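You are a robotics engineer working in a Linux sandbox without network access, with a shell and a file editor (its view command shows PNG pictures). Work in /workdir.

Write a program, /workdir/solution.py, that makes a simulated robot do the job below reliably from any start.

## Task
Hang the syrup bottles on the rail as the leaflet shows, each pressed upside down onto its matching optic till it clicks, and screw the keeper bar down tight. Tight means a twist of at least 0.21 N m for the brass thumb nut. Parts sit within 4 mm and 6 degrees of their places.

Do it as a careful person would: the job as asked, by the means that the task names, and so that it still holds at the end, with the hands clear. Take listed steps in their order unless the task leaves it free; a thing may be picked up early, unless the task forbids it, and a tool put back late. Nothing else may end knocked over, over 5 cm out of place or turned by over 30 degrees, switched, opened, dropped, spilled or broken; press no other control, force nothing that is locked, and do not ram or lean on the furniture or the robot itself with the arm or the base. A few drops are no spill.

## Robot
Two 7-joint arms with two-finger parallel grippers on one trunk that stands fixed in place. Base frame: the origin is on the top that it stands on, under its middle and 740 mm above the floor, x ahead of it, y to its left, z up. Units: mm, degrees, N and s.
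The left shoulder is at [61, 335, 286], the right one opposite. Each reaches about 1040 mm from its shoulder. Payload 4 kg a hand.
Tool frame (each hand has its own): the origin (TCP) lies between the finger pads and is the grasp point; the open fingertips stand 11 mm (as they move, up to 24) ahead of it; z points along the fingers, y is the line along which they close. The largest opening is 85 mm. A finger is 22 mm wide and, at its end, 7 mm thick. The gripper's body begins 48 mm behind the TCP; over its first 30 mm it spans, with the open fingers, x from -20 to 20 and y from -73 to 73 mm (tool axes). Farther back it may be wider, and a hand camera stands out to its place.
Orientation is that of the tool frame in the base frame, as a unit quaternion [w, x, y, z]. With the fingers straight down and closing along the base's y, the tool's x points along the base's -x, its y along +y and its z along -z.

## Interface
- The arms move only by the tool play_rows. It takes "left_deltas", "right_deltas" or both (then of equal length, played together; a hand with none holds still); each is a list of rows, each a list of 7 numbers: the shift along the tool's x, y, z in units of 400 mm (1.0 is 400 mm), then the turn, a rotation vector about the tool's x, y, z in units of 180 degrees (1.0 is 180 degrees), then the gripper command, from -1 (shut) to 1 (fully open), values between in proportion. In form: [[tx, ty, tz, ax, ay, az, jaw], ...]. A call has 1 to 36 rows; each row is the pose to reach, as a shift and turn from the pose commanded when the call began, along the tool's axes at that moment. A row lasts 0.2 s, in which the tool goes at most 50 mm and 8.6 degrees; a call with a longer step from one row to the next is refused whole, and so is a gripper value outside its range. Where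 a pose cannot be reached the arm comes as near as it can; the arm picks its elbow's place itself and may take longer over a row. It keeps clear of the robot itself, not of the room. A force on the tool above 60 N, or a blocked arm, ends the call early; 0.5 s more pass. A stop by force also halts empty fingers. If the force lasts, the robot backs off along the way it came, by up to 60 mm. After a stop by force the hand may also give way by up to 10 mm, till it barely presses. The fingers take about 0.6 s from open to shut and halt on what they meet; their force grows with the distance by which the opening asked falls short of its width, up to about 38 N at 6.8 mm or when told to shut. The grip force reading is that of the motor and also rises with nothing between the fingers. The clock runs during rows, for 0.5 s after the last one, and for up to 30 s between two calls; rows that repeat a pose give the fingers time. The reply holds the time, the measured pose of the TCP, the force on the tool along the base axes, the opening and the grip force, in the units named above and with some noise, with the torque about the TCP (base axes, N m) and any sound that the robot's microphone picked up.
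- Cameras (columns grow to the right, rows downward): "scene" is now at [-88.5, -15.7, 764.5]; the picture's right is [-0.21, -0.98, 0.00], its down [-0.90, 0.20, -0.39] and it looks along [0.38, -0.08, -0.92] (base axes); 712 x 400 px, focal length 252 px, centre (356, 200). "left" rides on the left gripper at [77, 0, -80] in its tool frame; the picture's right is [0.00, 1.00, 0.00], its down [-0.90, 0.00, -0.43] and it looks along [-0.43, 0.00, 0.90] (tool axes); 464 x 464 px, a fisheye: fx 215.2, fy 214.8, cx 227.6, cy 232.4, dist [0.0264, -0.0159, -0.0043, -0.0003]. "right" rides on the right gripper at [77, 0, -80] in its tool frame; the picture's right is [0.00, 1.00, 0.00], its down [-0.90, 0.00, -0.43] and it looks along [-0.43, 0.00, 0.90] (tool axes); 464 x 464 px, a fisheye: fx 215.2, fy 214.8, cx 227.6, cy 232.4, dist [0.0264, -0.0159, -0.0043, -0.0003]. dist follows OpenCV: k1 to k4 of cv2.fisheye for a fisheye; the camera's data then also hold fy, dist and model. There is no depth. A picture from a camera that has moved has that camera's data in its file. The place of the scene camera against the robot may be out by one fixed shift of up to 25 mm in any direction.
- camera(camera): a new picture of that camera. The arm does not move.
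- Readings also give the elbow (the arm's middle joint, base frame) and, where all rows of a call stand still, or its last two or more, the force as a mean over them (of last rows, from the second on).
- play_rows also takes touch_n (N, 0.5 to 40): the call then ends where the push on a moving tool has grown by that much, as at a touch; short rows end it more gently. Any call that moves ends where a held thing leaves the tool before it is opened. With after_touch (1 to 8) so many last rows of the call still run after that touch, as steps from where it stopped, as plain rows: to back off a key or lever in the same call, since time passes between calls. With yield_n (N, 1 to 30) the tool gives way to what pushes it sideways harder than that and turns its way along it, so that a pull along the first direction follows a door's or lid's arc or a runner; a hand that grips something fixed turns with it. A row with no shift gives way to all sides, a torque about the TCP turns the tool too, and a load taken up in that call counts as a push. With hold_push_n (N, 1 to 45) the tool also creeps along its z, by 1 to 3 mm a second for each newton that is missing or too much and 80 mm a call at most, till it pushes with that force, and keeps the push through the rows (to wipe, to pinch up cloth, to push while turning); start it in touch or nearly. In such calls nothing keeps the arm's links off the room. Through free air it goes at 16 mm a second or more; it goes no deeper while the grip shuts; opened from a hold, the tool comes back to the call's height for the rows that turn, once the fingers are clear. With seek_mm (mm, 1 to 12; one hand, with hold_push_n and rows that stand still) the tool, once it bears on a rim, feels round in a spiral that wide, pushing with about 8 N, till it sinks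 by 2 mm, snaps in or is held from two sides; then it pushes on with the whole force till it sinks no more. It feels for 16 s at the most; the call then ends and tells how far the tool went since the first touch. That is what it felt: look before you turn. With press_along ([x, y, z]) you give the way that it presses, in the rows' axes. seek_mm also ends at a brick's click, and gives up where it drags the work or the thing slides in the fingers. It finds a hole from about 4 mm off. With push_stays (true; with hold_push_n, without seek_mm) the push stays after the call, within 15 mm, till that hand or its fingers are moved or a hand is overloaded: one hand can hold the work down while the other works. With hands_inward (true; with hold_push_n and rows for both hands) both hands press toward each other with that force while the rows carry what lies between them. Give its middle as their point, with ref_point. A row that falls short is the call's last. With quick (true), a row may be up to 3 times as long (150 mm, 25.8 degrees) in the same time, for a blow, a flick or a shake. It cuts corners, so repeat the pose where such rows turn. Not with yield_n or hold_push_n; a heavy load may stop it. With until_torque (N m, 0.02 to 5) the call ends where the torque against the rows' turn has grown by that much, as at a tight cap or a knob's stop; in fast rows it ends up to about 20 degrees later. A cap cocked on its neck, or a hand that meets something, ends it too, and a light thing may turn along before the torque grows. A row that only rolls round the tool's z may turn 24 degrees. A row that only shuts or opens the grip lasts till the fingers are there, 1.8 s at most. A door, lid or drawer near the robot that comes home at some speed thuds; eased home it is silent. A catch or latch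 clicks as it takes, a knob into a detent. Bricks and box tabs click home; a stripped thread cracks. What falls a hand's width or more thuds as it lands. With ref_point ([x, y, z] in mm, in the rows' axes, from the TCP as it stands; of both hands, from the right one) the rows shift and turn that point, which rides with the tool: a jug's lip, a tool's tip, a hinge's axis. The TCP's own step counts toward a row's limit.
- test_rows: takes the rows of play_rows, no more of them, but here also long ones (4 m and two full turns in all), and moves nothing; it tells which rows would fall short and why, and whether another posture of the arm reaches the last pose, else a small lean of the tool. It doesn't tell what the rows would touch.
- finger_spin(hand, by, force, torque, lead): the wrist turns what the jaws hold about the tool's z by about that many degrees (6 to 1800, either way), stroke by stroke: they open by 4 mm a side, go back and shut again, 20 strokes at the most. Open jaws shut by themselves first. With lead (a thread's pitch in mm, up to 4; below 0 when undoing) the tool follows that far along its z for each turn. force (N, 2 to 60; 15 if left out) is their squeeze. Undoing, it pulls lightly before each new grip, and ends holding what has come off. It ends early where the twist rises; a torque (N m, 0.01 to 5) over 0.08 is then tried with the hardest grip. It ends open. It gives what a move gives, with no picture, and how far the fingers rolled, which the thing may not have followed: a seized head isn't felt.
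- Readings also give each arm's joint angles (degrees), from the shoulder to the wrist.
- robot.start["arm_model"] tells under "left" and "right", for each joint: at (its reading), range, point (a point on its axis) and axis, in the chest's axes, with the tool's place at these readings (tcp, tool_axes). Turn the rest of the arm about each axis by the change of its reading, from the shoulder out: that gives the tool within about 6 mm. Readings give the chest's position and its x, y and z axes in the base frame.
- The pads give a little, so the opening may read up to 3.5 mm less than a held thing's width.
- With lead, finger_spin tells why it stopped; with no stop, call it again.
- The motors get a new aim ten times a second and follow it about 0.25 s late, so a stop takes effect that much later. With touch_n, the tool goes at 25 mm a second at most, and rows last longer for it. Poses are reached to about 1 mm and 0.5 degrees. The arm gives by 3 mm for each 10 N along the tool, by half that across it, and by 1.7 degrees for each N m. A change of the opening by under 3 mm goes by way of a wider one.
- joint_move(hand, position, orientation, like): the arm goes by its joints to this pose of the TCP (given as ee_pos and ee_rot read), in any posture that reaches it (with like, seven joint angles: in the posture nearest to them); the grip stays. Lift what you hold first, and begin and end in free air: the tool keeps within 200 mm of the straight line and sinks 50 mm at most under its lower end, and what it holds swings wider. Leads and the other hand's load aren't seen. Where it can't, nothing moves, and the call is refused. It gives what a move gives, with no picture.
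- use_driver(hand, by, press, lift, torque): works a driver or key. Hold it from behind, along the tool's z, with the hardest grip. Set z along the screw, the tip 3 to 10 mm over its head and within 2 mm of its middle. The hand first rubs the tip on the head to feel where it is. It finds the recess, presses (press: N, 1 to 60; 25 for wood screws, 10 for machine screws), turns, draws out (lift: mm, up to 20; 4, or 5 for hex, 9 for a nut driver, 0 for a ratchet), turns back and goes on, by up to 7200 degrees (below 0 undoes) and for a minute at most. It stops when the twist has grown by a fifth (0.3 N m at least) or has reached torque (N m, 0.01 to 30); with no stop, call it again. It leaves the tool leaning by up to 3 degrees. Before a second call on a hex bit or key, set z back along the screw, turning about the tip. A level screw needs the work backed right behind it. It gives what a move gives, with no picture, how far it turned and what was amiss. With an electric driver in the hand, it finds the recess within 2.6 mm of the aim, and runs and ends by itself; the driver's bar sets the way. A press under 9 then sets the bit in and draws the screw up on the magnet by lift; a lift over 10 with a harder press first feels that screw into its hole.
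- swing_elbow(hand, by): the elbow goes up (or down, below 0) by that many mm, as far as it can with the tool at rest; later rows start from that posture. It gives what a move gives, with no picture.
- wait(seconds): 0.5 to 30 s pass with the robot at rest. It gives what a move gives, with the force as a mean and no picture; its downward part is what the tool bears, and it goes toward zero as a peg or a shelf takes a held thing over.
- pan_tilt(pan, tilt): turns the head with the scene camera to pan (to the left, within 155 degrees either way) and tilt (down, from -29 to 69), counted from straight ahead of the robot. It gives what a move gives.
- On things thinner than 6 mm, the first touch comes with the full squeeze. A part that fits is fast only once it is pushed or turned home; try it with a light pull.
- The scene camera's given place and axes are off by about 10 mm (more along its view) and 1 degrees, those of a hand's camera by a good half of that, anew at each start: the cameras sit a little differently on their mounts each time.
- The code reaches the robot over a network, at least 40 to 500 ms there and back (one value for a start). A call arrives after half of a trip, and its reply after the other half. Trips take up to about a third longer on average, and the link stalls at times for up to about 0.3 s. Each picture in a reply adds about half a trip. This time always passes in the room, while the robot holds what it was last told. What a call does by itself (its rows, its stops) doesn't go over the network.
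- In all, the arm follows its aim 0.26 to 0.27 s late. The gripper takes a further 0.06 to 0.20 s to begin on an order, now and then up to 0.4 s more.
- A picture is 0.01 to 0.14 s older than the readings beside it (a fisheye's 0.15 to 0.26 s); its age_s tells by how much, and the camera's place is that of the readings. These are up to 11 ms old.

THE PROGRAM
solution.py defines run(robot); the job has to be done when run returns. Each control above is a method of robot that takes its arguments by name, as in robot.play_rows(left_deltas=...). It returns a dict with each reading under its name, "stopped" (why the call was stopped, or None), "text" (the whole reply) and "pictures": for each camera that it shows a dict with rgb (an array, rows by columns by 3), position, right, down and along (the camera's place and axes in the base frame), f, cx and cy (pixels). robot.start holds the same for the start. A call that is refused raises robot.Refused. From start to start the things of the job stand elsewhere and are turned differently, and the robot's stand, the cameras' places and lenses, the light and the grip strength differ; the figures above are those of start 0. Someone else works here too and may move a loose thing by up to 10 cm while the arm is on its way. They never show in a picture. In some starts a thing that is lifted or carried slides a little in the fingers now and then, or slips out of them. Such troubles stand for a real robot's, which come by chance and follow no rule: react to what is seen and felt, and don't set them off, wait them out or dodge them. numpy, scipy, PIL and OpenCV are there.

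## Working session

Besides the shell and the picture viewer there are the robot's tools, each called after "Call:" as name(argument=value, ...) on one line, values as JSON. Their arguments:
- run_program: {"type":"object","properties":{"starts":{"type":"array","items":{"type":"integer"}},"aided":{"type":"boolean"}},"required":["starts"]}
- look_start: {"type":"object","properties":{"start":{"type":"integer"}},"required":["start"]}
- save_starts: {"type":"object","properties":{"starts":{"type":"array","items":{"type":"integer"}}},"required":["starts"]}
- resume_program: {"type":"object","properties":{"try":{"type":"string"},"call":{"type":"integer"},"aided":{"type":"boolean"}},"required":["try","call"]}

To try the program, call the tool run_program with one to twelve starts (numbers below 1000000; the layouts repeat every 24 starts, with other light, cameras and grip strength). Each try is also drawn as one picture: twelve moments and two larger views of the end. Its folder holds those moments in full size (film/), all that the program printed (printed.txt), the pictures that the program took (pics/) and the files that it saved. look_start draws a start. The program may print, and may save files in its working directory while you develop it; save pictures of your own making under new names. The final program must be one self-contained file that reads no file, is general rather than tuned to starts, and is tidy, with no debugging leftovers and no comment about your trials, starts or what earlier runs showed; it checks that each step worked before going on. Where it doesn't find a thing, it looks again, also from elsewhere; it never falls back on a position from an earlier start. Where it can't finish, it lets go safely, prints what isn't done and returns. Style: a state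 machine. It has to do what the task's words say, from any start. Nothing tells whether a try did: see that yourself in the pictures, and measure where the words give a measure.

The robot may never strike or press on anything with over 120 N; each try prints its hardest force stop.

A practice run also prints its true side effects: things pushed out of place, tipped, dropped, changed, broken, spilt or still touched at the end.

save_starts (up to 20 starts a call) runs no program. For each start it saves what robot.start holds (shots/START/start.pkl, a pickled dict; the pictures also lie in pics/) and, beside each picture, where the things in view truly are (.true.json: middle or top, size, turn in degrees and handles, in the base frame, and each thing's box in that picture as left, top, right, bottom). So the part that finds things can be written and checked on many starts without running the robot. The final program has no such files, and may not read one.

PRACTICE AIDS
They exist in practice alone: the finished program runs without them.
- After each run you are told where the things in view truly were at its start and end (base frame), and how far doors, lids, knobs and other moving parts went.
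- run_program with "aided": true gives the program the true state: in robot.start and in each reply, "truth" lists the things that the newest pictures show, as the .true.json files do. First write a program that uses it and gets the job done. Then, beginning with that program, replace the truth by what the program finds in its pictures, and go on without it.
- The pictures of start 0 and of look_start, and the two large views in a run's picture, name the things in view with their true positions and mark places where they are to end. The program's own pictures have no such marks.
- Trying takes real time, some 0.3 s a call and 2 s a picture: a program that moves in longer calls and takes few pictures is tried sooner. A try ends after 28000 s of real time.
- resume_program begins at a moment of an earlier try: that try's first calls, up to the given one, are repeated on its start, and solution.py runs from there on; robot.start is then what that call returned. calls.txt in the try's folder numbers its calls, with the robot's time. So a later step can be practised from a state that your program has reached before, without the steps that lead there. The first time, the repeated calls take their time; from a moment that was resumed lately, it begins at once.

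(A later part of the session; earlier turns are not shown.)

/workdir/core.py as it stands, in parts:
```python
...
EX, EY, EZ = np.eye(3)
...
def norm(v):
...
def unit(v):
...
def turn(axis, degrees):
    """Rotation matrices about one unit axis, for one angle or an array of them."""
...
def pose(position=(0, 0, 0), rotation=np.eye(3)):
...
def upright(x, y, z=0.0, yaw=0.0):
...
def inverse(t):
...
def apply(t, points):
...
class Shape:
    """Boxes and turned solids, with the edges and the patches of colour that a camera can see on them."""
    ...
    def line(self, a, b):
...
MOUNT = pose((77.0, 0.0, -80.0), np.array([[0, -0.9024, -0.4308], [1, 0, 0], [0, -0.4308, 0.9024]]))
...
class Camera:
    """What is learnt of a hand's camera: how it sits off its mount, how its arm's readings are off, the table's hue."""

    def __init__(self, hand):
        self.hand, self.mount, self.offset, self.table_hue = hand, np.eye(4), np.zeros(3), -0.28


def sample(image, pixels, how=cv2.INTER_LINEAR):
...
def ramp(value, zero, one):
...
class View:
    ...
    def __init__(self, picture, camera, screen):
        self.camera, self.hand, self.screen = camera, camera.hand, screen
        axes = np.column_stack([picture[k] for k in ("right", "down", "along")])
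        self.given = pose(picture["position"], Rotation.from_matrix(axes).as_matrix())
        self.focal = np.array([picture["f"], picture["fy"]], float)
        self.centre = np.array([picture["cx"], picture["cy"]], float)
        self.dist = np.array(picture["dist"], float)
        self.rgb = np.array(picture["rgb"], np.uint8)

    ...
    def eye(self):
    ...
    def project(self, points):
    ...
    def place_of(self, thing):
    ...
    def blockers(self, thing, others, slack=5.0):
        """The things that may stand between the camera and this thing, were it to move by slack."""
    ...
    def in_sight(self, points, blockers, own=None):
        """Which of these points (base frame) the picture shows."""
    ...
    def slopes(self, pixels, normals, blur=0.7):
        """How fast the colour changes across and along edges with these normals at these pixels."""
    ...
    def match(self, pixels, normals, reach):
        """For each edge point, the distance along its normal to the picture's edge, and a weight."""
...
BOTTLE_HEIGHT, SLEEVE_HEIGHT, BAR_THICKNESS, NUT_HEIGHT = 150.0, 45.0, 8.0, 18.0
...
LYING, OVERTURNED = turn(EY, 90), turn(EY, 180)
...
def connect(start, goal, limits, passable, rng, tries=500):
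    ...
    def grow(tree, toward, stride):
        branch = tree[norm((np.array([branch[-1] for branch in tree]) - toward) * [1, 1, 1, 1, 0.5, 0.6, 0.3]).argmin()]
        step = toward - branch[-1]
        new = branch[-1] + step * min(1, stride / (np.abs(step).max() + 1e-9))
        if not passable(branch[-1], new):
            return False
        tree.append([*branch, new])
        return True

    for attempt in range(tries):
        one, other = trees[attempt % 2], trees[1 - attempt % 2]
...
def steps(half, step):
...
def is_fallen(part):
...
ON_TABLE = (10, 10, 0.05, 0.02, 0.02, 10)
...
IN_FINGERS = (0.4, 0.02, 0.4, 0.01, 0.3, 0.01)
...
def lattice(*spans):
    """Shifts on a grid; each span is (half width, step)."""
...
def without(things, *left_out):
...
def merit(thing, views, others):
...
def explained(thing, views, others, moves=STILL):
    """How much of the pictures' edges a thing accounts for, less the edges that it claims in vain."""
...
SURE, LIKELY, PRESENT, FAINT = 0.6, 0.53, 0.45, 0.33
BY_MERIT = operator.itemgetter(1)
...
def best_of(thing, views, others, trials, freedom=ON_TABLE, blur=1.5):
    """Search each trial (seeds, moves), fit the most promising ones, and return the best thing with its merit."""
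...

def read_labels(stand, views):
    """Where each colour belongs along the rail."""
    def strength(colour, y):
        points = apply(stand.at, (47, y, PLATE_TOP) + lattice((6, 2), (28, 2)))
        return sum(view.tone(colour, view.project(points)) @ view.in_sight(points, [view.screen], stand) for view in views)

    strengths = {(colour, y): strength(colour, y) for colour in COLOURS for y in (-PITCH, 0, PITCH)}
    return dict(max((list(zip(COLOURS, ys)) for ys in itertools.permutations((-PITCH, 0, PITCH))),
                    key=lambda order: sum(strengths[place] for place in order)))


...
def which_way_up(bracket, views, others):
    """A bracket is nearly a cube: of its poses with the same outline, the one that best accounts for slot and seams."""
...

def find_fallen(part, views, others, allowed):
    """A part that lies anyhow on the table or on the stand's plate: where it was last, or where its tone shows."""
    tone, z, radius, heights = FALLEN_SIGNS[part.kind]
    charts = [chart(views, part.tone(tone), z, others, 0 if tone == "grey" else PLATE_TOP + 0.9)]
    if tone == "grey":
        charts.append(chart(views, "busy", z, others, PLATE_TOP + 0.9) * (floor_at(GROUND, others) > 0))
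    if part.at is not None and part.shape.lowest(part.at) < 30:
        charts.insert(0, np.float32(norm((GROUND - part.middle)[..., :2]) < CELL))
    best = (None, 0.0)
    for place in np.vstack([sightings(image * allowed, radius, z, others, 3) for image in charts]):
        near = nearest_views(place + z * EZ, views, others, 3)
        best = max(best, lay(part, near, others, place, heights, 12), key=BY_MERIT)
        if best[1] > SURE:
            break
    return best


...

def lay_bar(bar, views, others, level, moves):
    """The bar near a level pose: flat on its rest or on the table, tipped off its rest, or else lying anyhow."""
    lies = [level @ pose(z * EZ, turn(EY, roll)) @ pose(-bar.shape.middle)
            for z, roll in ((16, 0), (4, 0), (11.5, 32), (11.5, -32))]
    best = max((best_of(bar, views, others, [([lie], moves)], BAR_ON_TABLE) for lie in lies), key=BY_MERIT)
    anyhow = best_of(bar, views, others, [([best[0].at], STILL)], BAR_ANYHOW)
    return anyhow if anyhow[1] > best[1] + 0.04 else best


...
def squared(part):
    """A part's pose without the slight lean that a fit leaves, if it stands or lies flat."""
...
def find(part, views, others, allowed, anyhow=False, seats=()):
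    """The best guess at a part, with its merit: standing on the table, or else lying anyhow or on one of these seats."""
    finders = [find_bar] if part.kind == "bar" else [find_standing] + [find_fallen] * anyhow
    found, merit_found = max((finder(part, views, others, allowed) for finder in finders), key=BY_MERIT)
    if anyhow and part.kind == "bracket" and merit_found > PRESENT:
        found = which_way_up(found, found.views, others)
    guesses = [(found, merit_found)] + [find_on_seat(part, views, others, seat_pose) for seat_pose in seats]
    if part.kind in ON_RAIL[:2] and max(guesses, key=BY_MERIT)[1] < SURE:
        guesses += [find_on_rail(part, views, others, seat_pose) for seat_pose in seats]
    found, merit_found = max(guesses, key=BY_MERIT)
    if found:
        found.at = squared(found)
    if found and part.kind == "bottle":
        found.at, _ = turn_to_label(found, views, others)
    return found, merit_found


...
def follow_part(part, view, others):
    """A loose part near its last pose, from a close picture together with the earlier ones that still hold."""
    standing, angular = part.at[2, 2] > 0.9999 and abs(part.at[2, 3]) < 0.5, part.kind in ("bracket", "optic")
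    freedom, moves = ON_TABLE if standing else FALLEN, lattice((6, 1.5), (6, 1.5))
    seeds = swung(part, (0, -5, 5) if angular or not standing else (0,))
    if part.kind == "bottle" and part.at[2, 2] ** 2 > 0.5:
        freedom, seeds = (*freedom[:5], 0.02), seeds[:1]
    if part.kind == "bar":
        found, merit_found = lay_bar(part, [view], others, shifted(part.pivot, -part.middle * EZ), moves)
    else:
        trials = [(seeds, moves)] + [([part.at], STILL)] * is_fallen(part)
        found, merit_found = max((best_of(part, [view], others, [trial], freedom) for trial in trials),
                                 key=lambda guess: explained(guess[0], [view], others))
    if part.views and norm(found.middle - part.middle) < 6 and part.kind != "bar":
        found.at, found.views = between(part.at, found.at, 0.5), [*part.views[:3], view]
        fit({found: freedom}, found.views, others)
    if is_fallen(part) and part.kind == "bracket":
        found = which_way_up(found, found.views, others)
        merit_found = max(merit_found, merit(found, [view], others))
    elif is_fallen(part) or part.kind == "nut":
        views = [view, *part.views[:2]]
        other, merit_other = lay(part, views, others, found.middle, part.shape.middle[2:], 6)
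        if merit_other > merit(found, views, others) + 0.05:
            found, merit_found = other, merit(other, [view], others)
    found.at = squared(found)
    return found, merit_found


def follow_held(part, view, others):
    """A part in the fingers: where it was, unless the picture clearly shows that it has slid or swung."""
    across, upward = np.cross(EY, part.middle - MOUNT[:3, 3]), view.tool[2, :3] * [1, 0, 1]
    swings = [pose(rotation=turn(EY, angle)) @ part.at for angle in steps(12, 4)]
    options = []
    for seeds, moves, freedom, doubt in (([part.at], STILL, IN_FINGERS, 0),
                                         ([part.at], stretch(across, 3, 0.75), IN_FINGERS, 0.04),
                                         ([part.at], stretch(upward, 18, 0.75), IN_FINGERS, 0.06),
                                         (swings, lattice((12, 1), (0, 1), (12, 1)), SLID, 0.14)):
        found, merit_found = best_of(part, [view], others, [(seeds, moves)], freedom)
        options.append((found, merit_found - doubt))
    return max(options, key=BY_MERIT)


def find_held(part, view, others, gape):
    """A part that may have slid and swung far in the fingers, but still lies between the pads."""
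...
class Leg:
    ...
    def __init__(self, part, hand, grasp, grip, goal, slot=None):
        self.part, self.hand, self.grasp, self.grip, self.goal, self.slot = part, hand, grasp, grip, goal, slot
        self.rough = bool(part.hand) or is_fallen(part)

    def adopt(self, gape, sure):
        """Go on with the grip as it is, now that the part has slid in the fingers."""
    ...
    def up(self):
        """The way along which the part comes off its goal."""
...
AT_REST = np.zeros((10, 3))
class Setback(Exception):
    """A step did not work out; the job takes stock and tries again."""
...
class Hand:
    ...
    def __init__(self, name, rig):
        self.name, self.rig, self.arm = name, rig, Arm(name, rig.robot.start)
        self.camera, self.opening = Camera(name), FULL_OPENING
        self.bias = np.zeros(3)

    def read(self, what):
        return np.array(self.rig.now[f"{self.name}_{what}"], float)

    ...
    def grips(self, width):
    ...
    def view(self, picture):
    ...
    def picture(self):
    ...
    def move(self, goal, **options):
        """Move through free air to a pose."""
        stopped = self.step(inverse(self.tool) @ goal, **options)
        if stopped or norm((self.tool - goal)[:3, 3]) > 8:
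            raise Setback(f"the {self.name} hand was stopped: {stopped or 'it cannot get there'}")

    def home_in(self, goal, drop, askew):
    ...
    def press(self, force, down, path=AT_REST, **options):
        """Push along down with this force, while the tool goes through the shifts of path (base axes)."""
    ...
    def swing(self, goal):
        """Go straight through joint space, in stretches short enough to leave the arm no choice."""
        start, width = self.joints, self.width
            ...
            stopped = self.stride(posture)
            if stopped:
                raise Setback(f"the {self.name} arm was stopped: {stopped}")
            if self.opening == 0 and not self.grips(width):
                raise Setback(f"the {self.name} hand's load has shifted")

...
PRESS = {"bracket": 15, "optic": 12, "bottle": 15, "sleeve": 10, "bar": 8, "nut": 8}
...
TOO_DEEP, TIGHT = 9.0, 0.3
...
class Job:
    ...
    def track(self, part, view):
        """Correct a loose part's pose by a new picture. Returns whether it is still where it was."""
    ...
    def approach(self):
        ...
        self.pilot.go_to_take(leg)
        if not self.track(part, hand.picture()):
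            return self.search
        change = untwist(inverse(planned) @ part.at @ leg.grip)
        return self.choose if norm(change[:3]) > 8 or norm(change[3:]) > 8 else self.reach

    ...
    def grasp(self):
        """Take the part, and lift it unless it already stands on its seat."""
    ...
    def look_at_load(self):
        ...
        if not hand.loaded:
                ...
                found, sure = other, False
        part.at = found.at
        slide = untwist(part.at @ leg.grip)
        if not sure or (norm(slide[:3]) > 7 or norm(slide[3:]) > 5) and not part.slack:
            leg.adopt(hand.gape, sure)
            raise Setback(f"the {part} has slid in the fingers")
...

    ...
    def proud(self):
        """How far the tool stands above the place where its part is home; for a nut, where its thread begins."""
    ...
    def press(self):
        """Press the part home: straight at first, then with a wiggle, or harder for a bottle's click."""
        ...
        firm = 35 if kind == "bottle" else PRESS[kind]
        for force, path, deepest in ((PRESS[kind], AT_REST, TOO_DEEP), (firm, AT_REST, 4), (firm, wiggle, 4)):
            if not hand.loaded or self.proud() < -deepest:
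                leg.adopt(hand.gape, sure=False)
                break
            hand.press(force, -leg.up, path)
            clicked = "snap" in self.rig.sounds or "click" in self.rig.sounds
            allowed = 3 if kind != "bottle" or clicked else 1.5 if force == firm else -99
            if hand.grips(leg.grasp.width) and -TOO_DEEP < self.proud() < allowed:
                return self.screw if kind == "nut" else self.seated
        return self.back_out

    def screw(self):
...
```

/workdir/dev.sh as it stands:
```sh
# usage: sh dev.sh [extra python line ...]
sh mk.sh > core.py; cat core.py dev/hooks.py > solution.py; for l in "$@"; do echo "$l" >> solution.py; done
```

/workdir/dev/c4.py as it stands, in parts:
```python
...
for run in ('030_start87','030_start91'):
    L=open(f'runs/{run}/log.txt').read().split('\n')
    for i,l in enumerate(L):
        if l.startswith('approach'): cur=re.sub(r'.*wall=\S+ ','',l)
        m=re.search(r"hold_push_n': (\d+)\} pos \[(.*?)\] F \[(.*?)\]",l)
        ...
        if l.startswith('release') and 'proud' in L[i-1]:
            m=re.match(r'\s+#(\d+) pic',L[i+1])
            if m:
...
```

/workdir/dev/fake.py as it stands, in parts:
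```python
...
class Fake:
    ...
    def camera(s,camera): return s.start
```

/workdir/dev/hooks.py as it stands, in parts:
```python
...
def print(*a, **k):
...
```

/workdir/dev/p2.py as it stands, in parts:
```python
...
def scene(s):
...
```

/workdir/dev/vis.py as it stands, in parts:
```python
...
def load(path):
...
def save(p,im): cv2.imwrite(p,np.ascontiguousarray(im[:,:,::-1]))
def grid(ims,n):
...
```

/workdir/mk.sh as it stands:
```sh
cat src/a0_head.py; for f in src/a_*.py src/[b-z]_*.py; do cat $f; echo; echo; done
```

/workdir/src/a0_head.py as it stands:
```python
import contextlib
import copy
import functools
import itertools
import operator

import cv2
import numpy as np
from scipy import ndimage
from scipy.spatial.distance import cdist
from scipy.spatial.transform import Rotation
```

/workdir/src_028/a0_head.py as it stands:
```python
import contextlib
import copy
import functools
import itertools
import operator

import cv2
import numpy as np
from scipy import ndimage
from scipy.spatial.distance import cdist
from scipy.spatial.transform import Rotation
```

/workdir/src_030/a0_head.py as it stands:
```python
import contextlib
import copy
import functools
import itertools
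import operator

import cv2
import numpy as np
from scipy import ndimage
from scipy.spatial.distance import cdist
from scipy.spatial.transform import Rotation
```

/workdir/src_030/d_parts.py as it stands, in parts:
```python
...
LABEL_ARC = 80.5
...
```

View /workdir/v/a.png

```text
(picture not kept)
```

```bash
cd /workdir; export OMP_NUM_THREADS=1 OPENBLAS_NUM_THREADS=1; grep -n "LABEL_ARC" src/d_parts.py | head -2; cat > dev/c6.py <<'EOF'
from dev.ld import *
def edge_angles(p,v,O):
    out=[]
    for side in (-1,1):
        A=np.arange(-14,14.1,1.); S=[]
        for a in A:
            s=Shape(1.5); r=np.radians(side*LABEL_ARC+a); s.line(*[(24.4*np.cos(r),24.4*np.sin(r),z) for z in (30,72)]); s.corners=s.points
            P=apply(v.place_of(p),s.points); px=v.project(P); seen=v.in_sight(P,v.blockers(p,O),p)
            n=unit((px[-1]-px[0])[::-1]*[1,-1]); face=unit(v.eye[:3,3]-P.mean(0))@(v.place_of(p)[:3,:3]@[np.cos(r),np.sin(r),0])
            S.append(v.slopes(px[seen],np.tile(n,(seen.sum(),1)))[0].mean() if seen.sum()>5 and face>.2 else 0)
        if max(S)>1: out.append('%+.0f(%.0f)'%(A[np.argmax(S)],max(S)))
    return ','.join(out) or '-'
for run in sorted(os.listdir('runs')):
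    if run[:3]!='030': continue
    L=open(f'runs/{run}/log.txt').read().split('\n'); cur=''; out=[]
    for l in L:
        if l.startswith('approach'):
            cur=re.sub(r'.*wall=\S+ ','',l).split(' z ')[0]
            if cur.count('bottle')==2: out.append('\n   '+cur.split()[0])
        if l.startswith(('choose','read_label')): cur=''
        if re.match(r'\w+ #',l): st=l[:3]
        m=re.match(r'\s+#(\d+) pic',l)
        if m and cur.count('bottle')==2:
            v,T,p,d=load(run,int(m[1])); P=[t for t in T if str(t)==cur.split()[0]+' bottle']
            if P: out.append(st+':'+edge_angles(P[0],v,without(T,P[0])))
    print(run,*out)
EOF
timeout 280 python -m dev.c6
```

```text
11:LABEL_ARC = 80.5
117:        s.ring(24.4, z, arc=(-LABEL_ARC, LABEL_ARC))
030_start87 
   red app:+0(28) ali:-1(39) ins:+0(35) ins:+3(34) 
   yellow app:-2(19) ali:-2(27) ins:-1(28) ins:-5(21) 
   green app:-4(15) ali:+14(7) ins:+14(5) rel:+0(39)
030_start88 
   red app:-2(28) ali:+1(21) ins:+2(17) ins:-14(6) 
   yellow app:-14(12) ali:+14(4) ins:-5(6) ins:-5(32) 
   green app:-4(8) ali:+12(4) ins:+14(3) ins:-14(5)
030_start89 
   red app:-3(16) ali:+2(4) ins:+2(5) ins:+7(6) 
   yellow app:-14(16) ali:+2(6) ins:+2(10) ins:+2(22) 
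   green app:-2(3) ali:+14(4) ins:- rel:+3(23)
030_start90 
   red app:+3(27) ali:+2(37) ins:+2(38) ins:-1(6) 
   yellow app:-14(18) ali:+14(5) ins:-10(18) ret:-11(14) ali:-11(27) ins:-11(18) ret:-11(14) ret:+12(9) sea:-1(29) sea:+14(19) sea:- sea:+14(22) sea:+6(29) sea:+14(28) sea:+14(17) sea:+14(23) sea:+3(24) sea:- sea:+14(19) sea:- sea:+13(17) sea:-4(23) sea:- sea:-14(15) sea:- sea:- sea:+6(21) sea:-
030_start91 
   red app:+0(35) ali:-1(49) ins:-1(52) ins:-3(32) 
   yellow app:-1(13) ali:+1(28) ins:+1(28) ins:-7(14) 
   green app:+1(6) ali:+14(4) ins:+14(5) rel:+5(18)
030_start92 
   red app:-3(24) ali:-4(29) ins:-4(29) ins:+2(12) 
   yellow app:-14(18) ali:-1(15) ins:+0(15) ins:-3(28) 
   green app:-6(18) ali:+7(7) ins:+4(13) rel:+2(25)
030_start93 
   red app:-3(33) ali:-4(35) ins:-3(37) ins:+5(7) 
   yellow app:-14(12) ali:+3(7) ins:+0(7) ins:-4(32) 
   green app:-3(4) ali:+13(5) ins:+13(5) ins:-14(6)
030_start95 
   red app:-14(23) ali:+14(2) ins:-12(32) ins:+1(27) 
   yellow app:-14(19) ali:+13(2) ins:-11(19) ins:-5(31) 
   green app:-3(6) ali:- ins:+8(8) rel:-3(23)
```

```bash
cd /workdir; export OMP_NUM_THREADS=1 OPENBLAS_NUM_THREADS=1; cat > dev/c7.py <<'EOF'
from dev.ld import *
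def lettering(bottle, view, others):
    normals, heights = turn(EZ, np.arange(-76, 77)) @ EX, np.arange(32, 70, 0.5)
    at = view.place_of(bottle)
    points = apply(at, (24.4 * normals + heights[:, None, None] * EZ).reshape(-1, 3))
    facing = np.sum(unit(view.eye[:3, 3] - points).reshape(len(heights), -1, 3) * (normals @ at[:3, :3].T), -1)
    seen = view.in_sight(points, view.blockers(bottle, others)).reshape(facing.shape) * ramp(facing, 0.15, 0.4)
    grey = np.log(sample(np.float32(view.rgb).mean(2) + 8, view.project(points))).reshape(facing.shape)
    return seen * (cv2.blur(grey, (3, 5)) - cv2.blur(grey, (21, 5)))
def shift(a,b):
    S=np.array([[ (a*np.roll(b,(-j,-i),(0,1))).sum() for i in range(-15,16)] for j in range(-6,7)]).max(0)/(np.linalg.norm(a)*np.linalg.norm(b)+1e-9)
    return S.argmax()-15,S.max()
ims=[]
for run in sorted(os.listdir('runs')):
    if run[:3]!='030': continue
    L=open(f'runs/{run}/log.txt').read().split('\n'); cur=''; out=[]
    for l in L:
        if l.startswith('approach'):
            cur=re.sub(r'.*wall=\S+ ','',l).split(' z ')[0]; ref=None
            if cur.count('bottle')==2: out.append('\n   '+cur.split()[0])
        if l.startswith(('choose','read_label')): cur=''
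        if re.match(r'\w+ #',l): st=l[:4]
        m=re.match(r'\s+#(\d+) pic',l)
        if m and cur.count('bottle')==2 and st!='sear':
            v,T,p,d=load(run,int(m[1])); P=[t for t in T if str(t)==cur.split()[0]+' bottle']
            if not P: continue
            O=without(T,P[0]); b=P[0]
            if b.hand: b=follow_held(b,v,O)[0]
            else: b=best_of(b,[v],O,[([b.at],lattice((3,1),(3,1)))],(3,3,1,.3,.3,.01))[0]
            u=lettering(b,v,O)
            if run[-2:] in('88','87') and 'yellow' in cur: ims.append(V.up(np.dstack([np.uint8(np.clip(128+400*u,0,255))]*3),2))
            if ref is None: ref=u
            else: out.append(st+':%+d(%.2f)'%shift(ref,u))
    print(run,*out)
V.save('v/a.png',V.grid(ims,4))
EOF
timeout 280 python -m dev.c7
```

```text
030_start87 
   red alig:+2(0.78) inse:+2(0.79) insp:+1(0.90) 
   yellow alig:+0(0.73) inse:+0(0.72) insp:-2(0.71) 
   green alig:+1(0.76) inse:+1(0.75) rele:-1(0.89)
030_start88 
   red alig:+1(0.56) inse:+1(0.56) insp:-3(0.24) 
   yellow alig:-4(0.73) inse:-4(0.72) insp:-6(0.80) 
   green alig:+1(0.69) inse:+1(0.69) insp:-1(0.79)
030_start89 
   red alig:+1(0.53) inse:+1(0.55) insp:-2(0.32) 
   yellow alig:+0(0.56) inse:+0(0.60) insp:-1(0.85) 
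   green alig:-1(0.69) inse:-1(0.68) rele:-3(0.89)
030_start90 
   red alig:+1(0.64) inse:+1(0.66) insp:-1(0.21) 
   yellow alig:-1(0.74) inse:-1(0.72) retr:-1(0.71) alig:-1(0.73) inse:-1(0.75) retr:-1(0.73) retr:-5(0.22)
030_start91 
   red alig:+1(0.53) inse:+0(0.54) insp:+15(0.00) 
   yellow alig:+4(0.67) inse:+4(0.67) insp:+1(0.83) 
   green alig:+0(0.73) inse:+0(0.73) rele:-2(0.93)
030_start92 
   red alig:+1(0.76) inse:+1(0.76) insp:-2(0.27) 
   yellow alig:+3(0.75) inse:+3(0.76) insp:+2(0.88) 
   green alig:+1(0.71) inse:+1(0.71) rele:+0(0.89)
030_start93 
   red alig:+0(0.50) inse:-1(0.51) insp:-7(0.21) 
   yellow alig:+2(0.62) inse:+2(0.63) insp:+0(0.87) 
   green alig:+1(0.70) inse:+1(0.69) insp:+0(0.83)
030_start95 
   red alig:+2(0.77) inse:+2(0.77) insp:+1(0.85) 
   yellow alig:+2(0.72) inse:+2(0.72) insp:+0(0.84) 
   green alig:+2(0.67) inse:+2(0.66) rele:+2(0.90)
```

View /workdir/v/a.png

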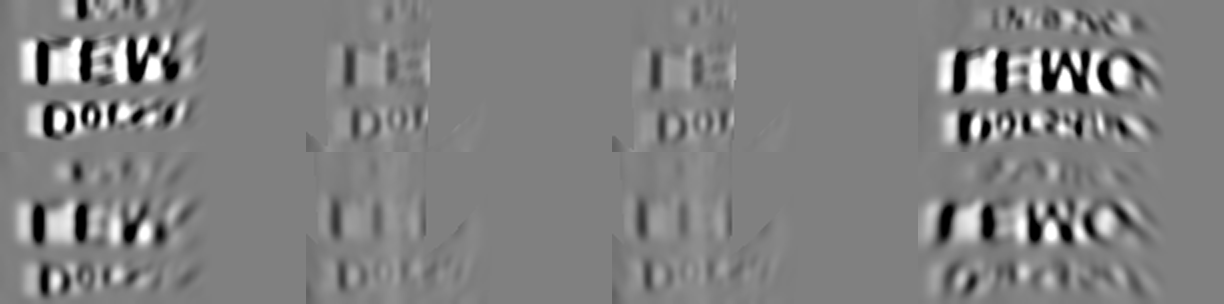

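```bash
cd /workdir; export OMP_NUM_THREADS=1 OPENBLAS_NUM_THREADS=1; cat > dev/e1.py <<'EOF'
from dev.ed import *
sub('c_view','''    """What is learnt of a hand's camera: how it sits off its mount, how its arm's readings are off, the table's hue."""

    def __init__(self, hand):
        self.hand, self.mount, self.offset, self.table_hue = hand, np.eye(4), np.zeros(3), -0.28
''','''    """What is learnt of a hand's camera."""

    def __init__(self, hand):
        self.hand = hand
        self.mount = np.eye(4)  # how it sits off its mount
        self.stray = np.zeros(3)  # how the place that its pictures give lies off the mount
        self.offset = np.zeros(3)  # how its arm's readings are off
        self.table_hue = -0.28
''')
sub('c_view','''Rotation.from_matrix(axes).as_matrix())
''','''Rotation.from_matrix(axes).as_matrix()) @ pose(-camera.stray)
''')
sub('m_rig','''        self.bias = np.zeros(3)
''','''        self.bias = np.zeros(3)
        stray = (inverse(self.tool @ MOUNT) @ self.view(rig.robot.start["pictures"][name]).given)[:3, 3]
        self.camera.stray = stray * (np.abs(stray) > 1.3)
''')
sub('m_rig','''        if stopped or norm((self.tool - goal)[:3, 3]) > 8:
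            raise Setback(f"the {self.name} hand was stopped: {stopped or 'it cannot get there'}")
''','''        if stopped:
            raise Setback(f"the {self.name} hand was stopped: {stopped}")
''')
sub('m_rig','''                return False
        return True
''','''                return False
        if norm((self.tool - goal)[:2, 3]) > 5:
            raise Setback(f"the {self.name} hand cannot get over the seat")
        return True
''')
sub('i_find','''def find_fallen(''','''def either_way_up(nut, views, others, margin=0.0):
    """A nut as it is, or turned over if its collar then accounts for more of the pictures by this margin."""
    moves, freedom = (lattice((3, 1), (0, 1), (3, 1)), IN_FINGERS) if nut.hand else (lattice((6, 1.5), (6, 1.5)), ON_TABLE)
    over, _ = best_of(nut, views, others, [([nut.at @ pose(NUT_HEIGHT * EZ, OVERTURNED)], moves)], freedom)
    return over if explained(over, views, others) > explained(nut, views, others) + margin else nut


def find_fallen(''')
sub('i_find','''    if anyhow and part.kind == "bracket" and merit_found > PRESENT:
        found = which_way_up(found, found.views, others)
''','''    if anyhow and part.kind in ("bracket", "nut") and merit_found > PRESENT:
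        found = (which_way_up if part.kind == "bracket" else either_way_up)(found, found.views, others)
''')
sub('i_find','''            found, merit_found = other, merit(other, [view], others)
    found.at = squared(found)''','''            found, merit_found = other, merit(other, [view], others)
    if part.kind == "nut":
        found = either_way_up(found, [view], others, 2)
    found.at = squared(found)''')
sub('i_find','''    return max(options, key=BY_MERIT)


def find_held''','''    found, merit_found = max(options, key=BY_MERIT)
    return either_way_up(found, [view], others, 15) if part.kind == "nut" else found, merit_found


def find_held''')
sub('i_find','''def lay_bar(''','''def lettering(bottle, view, others):
    """The print on a bottle's label as a picture shows it, unrolled, with a column for each degree."""
    normals, heights, at = turn(EZ, steps(76, 1)) @ EX, np.arange(32, 70, 0.5), view.place_of(bottle)
    points = apply(at, (24.4 * normals + heights[:, None, None] * EZ).reshape(-1, 3))
    facing = np.sum(unit(view.eye[:3, 3] - points).reshape(len(heights), -1, 3) * (normals @ at[:3, :3].T), -1)
    seen = view.in_sight(points, view.blockers(bottle, others)).reshape(facing.shape) * ramp(facing, 0.15, 0.4)
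    grey = np.log(sample(np.float32(view.rgb).mean(2), view.project(points)) + 8).reshape(facing.shape)
    return seen * (cv2.blur(grey, (3, 5)) - cv2.blur(grey, (21, 5)))


def label_turn(before, after):
    """By how many degrees a bottle has turned about its axis between two letterings, if that shows clearly."""
    turns = steps(20, 1)
    match = np.max([[np.sum(before * np.roll(after, (up, -by), (0, 1))) for by in turns] for up in steps(6, 1)], axis=0)
    best = turns[match.argmax()]
    return best if abs(best) > 2 and match.max() > 0.45 * np.linalg.norm(before) * np.linalg.norm(after) else 0


def lay_bar(''')
sub('l_planner','''        self.rough = bool(part.hand) or is_fallen(part)
''','''        self.rough, self.lettering = bool(part.hand) or is_fallen(part), None
''')
sub('p_job','''        if not self.track(part, hand.picture()):
            return self.search
        change''','''        view = hand.picture()
        if not self.track(part, view):
            return self.search
        if part.kind == "bottle" and leg.slot:
            leg.lettering = lettering(part, view, self.scene.things)
        change''')
sub('p_job','''        part.at = found.at
        slide =''','''        part.at = found.at
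        if leg.lettering is not None:
            part.at = part.at @ upright(0, 0, 0, label_turn(leg.lettering, lettering(part, view, others)))
        slide =''')
sub('p_job','''        for force, path, deepest in ((PRESS[kind], AT_REST, TOO_DEEP), (firm, AT_REST, 4), (firm, wiggle, 4)):
            if not hand.loaded or self.proud() < -deepest:
                leg.adopt(hand.gape, sure=False)
                break
            hand.press(force, -leg.up, path)
            clicked = "snap" in self.rig.sounds or "click" in self.rig.sounds
            allowed = 3 if kind != "bottle" or clicked else 1.5 if force == firm else -99
            if hand.grips(leg.grasp.width) and -TOO_DEEP < self.proud() < allowed:
                return self.screw if kind == "nut" else self.seated
        return self.back_out
''','''        deepest = 4 if kind == "nut" else TOO_DEEP
        for force, path, limit in ((PRESS[kind], AT_REST, deepest), (firm, AT_REST, 4), (firm, wiggle, 4)):
            if not hand.loaded or self.proud() < -limit:
                leg.adopt(hand.gape, sure=False)
                break
            hand.press(force, -leg.up, path)
            allowed = 3 if kind != "bottle" or self.clicked() else 1.5 if force == firm else -deepest
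            if hand.grips(leg.grasp.width) and -deepest < self.proud() < allowed:
                return self.screw if kind == "nut" else self.seated
        return self.seated if self.clicked() else self.back_out

    def clicked(self):
        """Whether the held bottle has snapped onto its optic, which would now come off along with it."""
        return self.leg.part.kind == "bottle" and any(sound in self.rig.sounds for sound in ("snap", "click"))
''')
EOF
python -m dev.e1; sh dev.sh; for r in 92 95; do n=$(grep -n "did not close" runs/030_start$r/log.txt | head -1 | cut -d: -f1); sed -n "$((n-22)),$((n+22))p" runs/030_start$r/log.txt | grep -v "touch_n': 10} .*None\|^search\|^recover\|^retry\|^choose\|^grasp\|^reach\|^inspect\|seated\|pic " | sed 's/ cpu=[0-9]*//; s/  */ /g' | cut -c1-170; echo; done; grep -B7 -A12 "met something" runs/030_start93/log.txt | sed 's/ cpu=[0-9]*//; s/  */ /g' | cut -c1-170
```

```text
 find nut 0.25 [-65.7 413.7 9. ] z [ 0. 0. 10.]
 find nut 0.77 [378.8 -20.6 9. ] z [ 0. 0. 10.]
 find nut 0.79 [378.6 -20.3 9. ] z [ 0. 0. 10.]
approach #1055 t=2490 wall=44:24 nut left left nut z [ 0. 0. -10.]
 follow_part nut 0.62 change [ 0.4 0.7 0. 0. 0. -0. ]
 #1064 play_rows {'touch_n': 5} pos [378.1 -19.7 24.8] F [ 0. -0.2 -0.7] w 51.5 | None | 
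PRINT Trouble: the fingers did not close on the nut.
 #1067 play_rows {'touch_n': 8} pos [378.2 -20.3 86.2] F [-0.8 -0.4 0.3] w 51.6 | None | 
 find nut 0.77 [435.5 -29. 9. ] z [ 0. 0. 10.]
 find nut 0.80 [435.5 -29.2 9. ] z [ 0. 0. 10.]
approach #1075 t=2538 wall=45:17 nut left left nut z [ 0. 0. -10.]
 follow_part nut 0.64 change [ 0.2 -0.4 0. 0. 0. -0. ]
 #1082 play_rows {'touch_n': 5} pos [434.7 -29.1 27.5] F [ 0.3 -0.2 -0.6] w 51.1 | None | 
carry #1084 t=2561 wall=45:42
align #1087 t=2568 wall=45:57
 follow_held nut 0.80 change [-0.7 0. -0.3 -0. -0. 0. ]
 sight: move [ -0.1 -0.2 -33.7] seat off [0. 0. 0.] in hand [ 0. 0. 1.7 -0. 0.2 0. ] home [200.2 -85. 289.6]
insert #1090 t=2572 wall=46:04

 #609 play_rows {'hold_push_n': 8, 'seek_mm': 4} pos [ 199.8 -393.4 295.7] F [ 0.4 0.2 -1. ] w 30.4 | stopped in row 10 (right hand): it sank and bears again, or is held 
 proud 0.7 off [-0.9 0.4] tool [ 0.4 -0.9 -8.2]
press #609 t=1076 wall=18:28
 #610 play_rows {'hold_push_n': 8} pos [ 200. -393.4 295.6] F [-1. 0.3 8.3] w 30.4 | None | 
 proud 0.6 off [-0.7 0.4] tool [ 0.4 -0.7 -8.1]
screw #610 t=1078 wall=18:33
 #611 spin 1800.0 [ 200.3 -395.1 291.2] w 47.0 0.0 {'stopped': None, 'time': 1146.6, 'fingers rolled': 1030.0, 'strokes': 6}
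 #612 spin 1800.0 [ 200.6 -395. 287.5] w 47.0 0.1 {'stopped': None, 'time': 1210.8, 'fingers rolled': 800.0, 'strokes': 5}
 #613 spin 1800.0 [ 200.3 -395. 285.3] w 45.5 0.0 {'stopped': 'the twist at the wrist rose to the torque asked for', 'time': 1252.2, 'fingers rolled': 326.0, 'strokes': 4
release #613 t=1252 wall=22:42
approach #617 t=1256 wall=22:48 nut left left nut z [ -0. -0. -10.]
 follow_part nut 0.60 change [-0.1 0.3 0. 0. -0. -0. ]
 find nut 0.60 [334.6 -91.8 9. ] z [ 0. 0. 10.]
 #629 play_rows {'touch_n': 5} pos [336.3 -92.7 27.2] F [-0.7 0.1 -0.6] w 51.6 | None | 
PRINT Trouble: the fingers did not close on the nut.
 #632 play_rows {'touch_n': 8} pos [336.1 -91.1 88.4] F [ 0.5 -0.1 -0.1] w 51.7 | None | 
 find nut 0.71 [ 261.3 -117.8 9. ] z [ 0. 0. 10.]
 find nut 0.78 [ 261.3 -118.1 9. ] z [ 0. 0. 10.]
approach #640 t=1302 wall=23:35 nut left None z [-1.7 -3. -9.4]
 follow_part nut 0.77 change [ 0.4 0.3 0. 0. 0. -0. ]
 #648 play_rows {'touch_n': 5} pos [ 269.1 -113.8 28.3] F [ 0.2 -0.2 -0.1] w 51.3 | None | 
carry #650 t=1325 wall=23:57
 #651 play_rows {'touch_n': 8} pos [ 269.6 -115.2 105.1] F [-1.2 -0.2 -0.3] w 30.6 | None | 
set_down #652 t=1328 wall=24:02
 follow_held nut 0.74 change [-0.6 -0. -0.2 0. -0. 0. ]
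 #656 play_rows {'touch_n': 3} pos [346. 8.1 28.5] F [-0.4 0. 0.1] w 30.4 | stopped in row 11 (left hand): TOUCH | 

approach #308 t=609 wall=08:13 red bottle right None z [ 0. 0. -10.]
 #313 pic right
 follow_part red bottle 0.59 change [-0.1 0.1 -0. 0. 0. 0. ]
 label red bottle -89.8 0.00
 find red bottle 0.59 [325.7 116.8 76. ] z [ 0. 0. 10.]
reach #313 t=623 wall=08:27
 #315 play_rows {'touch_n': 5} pos [324.3 119.4 146.3] F [ 0.2 0. -0.1] w 48.8 | None | 
PRINT Trouble: the fingers met something on their way to the red bottle.
recover #315 t=627 wall=08:30
 #316 play_rows {'touch_n': 8} pos [326.3 117.2 207.5] F [0.1 0.2 0.1] w 48.8 | None | 
search #316 t=630 wall=08:32
choose #316 t=630 wall=08:32
approach #316 t=630 wall=08:36 red bottle right None z [ 0. 0. -10.]
 #319 pic right
 follow_part red bottle 0.59 change [-2.2 -0.9 0. 0. 0. -0. ]
 label red bottle -87.3 0.00
 find red bottle 0.62 [325.4 116.7 76. ] z [ 0. 0. 10.]
reach #319 t=638 wall=08:43
 #321 play_rows {'touch_n': 5} pos [323.4 117.2 147.7] F [ 0.6 0.2 -0.6] w 48.8 | None | 
grasp #321 t=642 wall=08:46
```

```bash
cd /workdir; ls; wc -l src/*; cat mk.sh dev.sh; cat dev/hooks.py
```

```text
core.py
dev
dev.sh
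lg
lgn
log.txt
mk.sh
pics
res.sh
runs
shots
solution.py
src
src_021
src_022
src_023
src_024
src_028
src_030
start0
tru.py
v
    12 src/a0_head.py
    70 src/a_math.py
   135 src/b_shape.py
   220 src/c_view.py
   203 src/d_parts.py
   135 src/e_arm.py
   176 src/f_plan.py
   159 src/g_grasp.py
   111 src/h_fit.py
   379 src/i_find.py
    83 src/k_scene.py
   224 src/l_planner.py
   157 src/m_rig.py
   126 src/n_pilot.py
   433 src/p_job.py
     2 src/z_run.py
  2625 total
cat src/a0_head.py; for f in src/a_*.py src/[b-z]_*.py; do cat $f; echo; echo; done
# usage: sh dev.sh [extra python line ...]
sh mk.sh > core.py; cat core.py dev/hooks.py > solution.py; for l in "$@"; do echo "$l" >> solution.py; done

# ---- development hooks
import sys as _sys, time as _time, pickle as _pickle
np.set_printoptions(suppress=True, precision=1, linewidth=200)
_LOG = open('log.txt', 'w')
def _log(*a): print(*a, file=_LOG, flush=True)
def _near(T, p):
    j = _JOB[0]
    kind = j.missing[0].kind if j.missing and j.scene.stand else j.leg.part.kind if j.leg else '?'
    T = [t for t in T or [] if kind in t['name']]
    return sorted(T, key=lambda t: norm(np.array(t['centre']) - p))[:1]
_call = Rig.call
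def _logged(self, control, **k):
    self.n = getattr(self, 'n', 0) + 1
    try: r = _call(self, control, **k)
    except Refusal as e:
        self.n -= 1; _log('   refused', control, e, np.array(k.get('like', [])), 'from', np.array(self.now[k.get('hand', 'left') + '_joint angles'])); raise
    opts = {a: b for a, b in k.items() if a in ('touch_n', 'hold_push_n', 'seek_mm', 'by', 'torque', 'until_torque')}
    h = k.get('hand') or k.get('camera') or ('left' if 'left_deltas' in k else 'right')
    extra = [l for l in r['text'].split('\n') if not l.startswith(('left_', 'right_', 'time', 'chest', 'head', 'truth', 'picture', 'stopped', 'left joints', 'right joints')) and l.strip()]
    if control == 'camera': self.truth = r.get('truth'); _log(f'   #{self.n} pic {h}', *[(t['centre'], t['yaw'], t.get('tilt', 0), t['foot_top_z']) for t in _near(self.truth, self.now[h + '_ee_pos'])])
    elif control == 'finger_spin': _log(f'   #{self.n} spin', k['by'], np.array(r[h + '_ee_pos']), 'w', r[h + '_gripper_width'], r[h + '_finger_force'], {a: b for a, b in r.items() if not a.startswith(('left_', 'right_', 'text', 'truth', 'pictures', 'chest', 'head'))})
    elif opts or r['stopped'] or any('sound' in l or 'heard' in l for l in extra):
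        _log(f'   #{self.n} {control} {opts} pos', np.array(r[h + '_ee_pos']), 'F', np.array(r[h + '_ft_force']), 'w', r[h + '_gripper_width'], '|', str(r['stopped']).replace('the force on the tool changed by as much as was asked; the commanded pose now lies on the row\'s line, as far along as the tool got', 'TOUCH'), '|', ' / '.join(extra)[:900])
    return r
Rig.call = _logged
def _state(name):
    f = getattr(Job, name)
    def g(self):
        _JOB[0] = self
        _log(f'{name} #{getattr(self.rig, "n", 0)} t={self.rig.now["time"]:.0f} cpu={_time.process_time():.0f} wall={_time.strftime("%M:%S")}', *([self.leg.part, self.leg.hand, self.leg.slot, 'z', (self.leg.goal @ self.leg.grip)[:3, 2] * 10] if name == 'approach' else []))
        if name == 'choose':
            S = self.scene
            _pickle.dump(dict(things=[(t.kind, t.at, t.colour) for t in S.things[4:]], slots=[(s.kind, s.y, s.colour, S.parts.index(s.part) if s.part else None) for s in S.slots],
                 cams={n: (h.camera.mount, h.camera.table_hue, h.camera.offset) for n, h in self.rig.hands.items()}, labelled=[S.parts.index(p) for p in self.labelled if p in S.parts]), open(f'state_{getattr(self.rig, "n", 0)}.pkl', 'wb'))
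            if STOP and S.next_slots and S.next_slots[0].kind == STOP: return None
        try: return f(self)
        except (Setback, GiveUp): raise
        except Exception:
            import traceback; _log('PRINT TRACEBACK', traceback.format_exc()); raise
    setattr(Job, name, g)
_JOB = [None]
for _n in [n for n, v in vars(Job).items() if n in 'survey search choose read_label approach reach level grasp carry set_down align insert press screw back_out release settle inspect finish recover retry'.split()]: _state(_n)
_pic = Hand.picture
def _picture(self):
    v = _pic(self); j = _JOB[0]
    _pickle.dump(dict(things=[(t.kind, t.at, t.colour, t.hand) for t in j.scene.things[4:]], mount=self.camera.mount, offset=self.camera.offset, hue=self.camera.table_hue, gape=self.gape, hand=self.name,
                      part=j.scene.things[4:].index(j.leg.part) if j.leg and j.leg.part in j.scene.things else None, truth=self.rig.truth), open(f'pic_{self.rig.n}.pkl', 'wb'))
    return v
Hand.picture = _picture
def _wrap(name):
    f = globals()[name]
    def g(part, *a, **k):
        r = f(part, *a, **k)
        if r[0] is not None and name.startswith('follow'): _log(f'   {name} {part} {r[1]:.2f} change', untwist(inverse(part.pivot) @ r[0].at @ inverse(part.at) @ part.pivot))
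        else: _log(f'   {name} {part} {r[1]:.2f}', r[0].middle if r[0] else None, *(['z', r[0].at[:3, 2] * 10] if r[0] else []))
        return r
    globals()[name] = g
for _n in ('follow_part', 'follow_held', 'find', 'find_held'): _wrap(_n)
_sight = Job.sight
def _sight2(self):
    r = _sight(self)
    _log('   sight: move', r[:3, 3] - self.hand.tool[:3, 3], 'seat off', (r @ self.leg.part.at - self.leg.goal)[:3, 3], 'in hand', untwist(self.leg.part.at @ self.leg.grip), 'home', r[:3, 3] - self.hand.bias)
    return r
Job.sight = _sight2
_sm = seated_merit
def seated_merit(*a):
    r = _sm(*a); _log(f'   seated {r:.2f}'); return r
_ttl = turn_to_label
def turn_to_label(*a):
    r = _ttl(*a); _log(f'   label {a[0]} {yaw_of(r[0]) - 90:.1f} {r[1]:.2f}'); return r
_press = Hand.press
def _press2(self, *a, **k):
    r = _press(self, *a, **k); j = _JOB[0]
    _log('   proud %.1f' % j.proud(), 'off', (self.tool - j.home)[:2, 3], 'tool', untwist(inverse(j.home) @ self.tool)[:3]); return r
Hand.press = _press2
_print = print
def print(*a, **k):
    _print(*a, **k)
    if 'file' not in k: _log('PRINT', *a)
STOP = None
def resume(path, n0):
    def run(robot):
        d = _pickle.loads(path); job = Job(robot); S = job.scene
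        T = [Thing(k, SHAPES[k], at, c) for k, at, c in d['things']]
        S.set_stand(T[0], {'green': 88.0, 'yellow': 0.0, 'red': -88.0})
        S.fixtures += [t for t in T if t.kind in ('leaflet', 'rest')]; S.parts = [t for t in T if t.kind not in ('stand', 'leaflet', 'rest')]
        for s, (_, _, _, i) in zip(S.slots, d['slots']): s.part = None if i is None else S.parts[i]
        for n, (m, hue, *off) in d['cams'].items():
            h = job.rig.hands[n]; h.camera.mount, h.camera.table_hue = m, hue; h.camera.offset = off[0] if off else np.zeros(3); h.opening = min(85.0, round(h.width))
        job.labelled = [S.parts[i] for i in d['labelled']]; job.missing = []; job.pilot.unseen = []
        job.rig.n = n0; job.survey = job.choose; job.run()
    return run
_home_in = Hand.home_in
def _home_in2(self, goal, *a):
    n = self.rig.n; r = _home_in(self, goal, *a); _log('   home_in', r, self.rig.n - n, (self.tool - goal)[:3, 3], untwist(inverse(goal) @ self.tool)[3:]); return r
Hand.home_in = _home_in2
ONLY = None
_set_stand = Scene.set_stand
def _set_stand2(self, stand, order):
    _set_stand(self, stand, order); self.order = order
    if ONLY: self.slots = [s for s in self.slots if s.kind in ONLY]
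Scene.set_stand = _set_stand2
DROPS = []
_travel = Pilot.travel
def _travel2(self, hand, postures):
    j = _JOB[0]
    if hand.loaded and j.leg and j.leg.slot and j.leg.part.kind in DROPS:
        path = self.space(hand).route(hand.joints, postures[0], self.rng, self.scene.stand)
        if path:
            DROPS.remove(j.leg.part.kind)
            share = np.random.default_rng(int(j.rig.now['time'] * 10)).uniform(0.05, 0.95) * (len(path) - 1); i = int(share)
            for w in path[1:i + 1] + [path[i] + (path[i + 1] - path[i]) * (share - i)]: hand.swing(w)
            _log('   TEST DROP at', apply(hand.tool, j.leg.part.middle))
            hand.open_to(hand.width + 12); hand.open_to(0)
            raise Setback('test drop')
    return _travel(self, hand, postures)
Pilot.travel = _travel2
CONFIG = []
_init = Job.__init__
def _init2(self, robot):
    p = np.r_[robot.start['left_ee_pos'], robot.start['right_ee_pos']]
    for q, c in CONFIG:
        if norm(p - q) < 3: globals().update(c); _log('config', c)
    _init(self, robot)
Job.__init__ = _init2
SHIFT = None
_seat = Scene.seat
def _seat2(self, slot, hung=False):
    r = _seat(self, slot, hung)
    return shifted(r, SHIFT[1]) if SHIFT and slot.y == SHIFT[0] and slot.kind in ON_RAIL else r
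Scene.seat = _seat2
_choose = Job.choose
def _choose2(self):
    global SHIFT
    if SHIFT and any(s.part and (s.kind, s.y) == (SHIFT[2], SHIFT[0]) for s in self.scene.slots):
        SHIFT = None; _log('   TEST SHIFT')
        for s in self.scene.slots:
            if s.part: s.part.at = self.scene.seat(s, True)
        self.doubted = self.scene.topmost; self.views = []
        return self.search
    return _choose(self)
Job.choose = _choose2
_wrap('find_on_rail')
```

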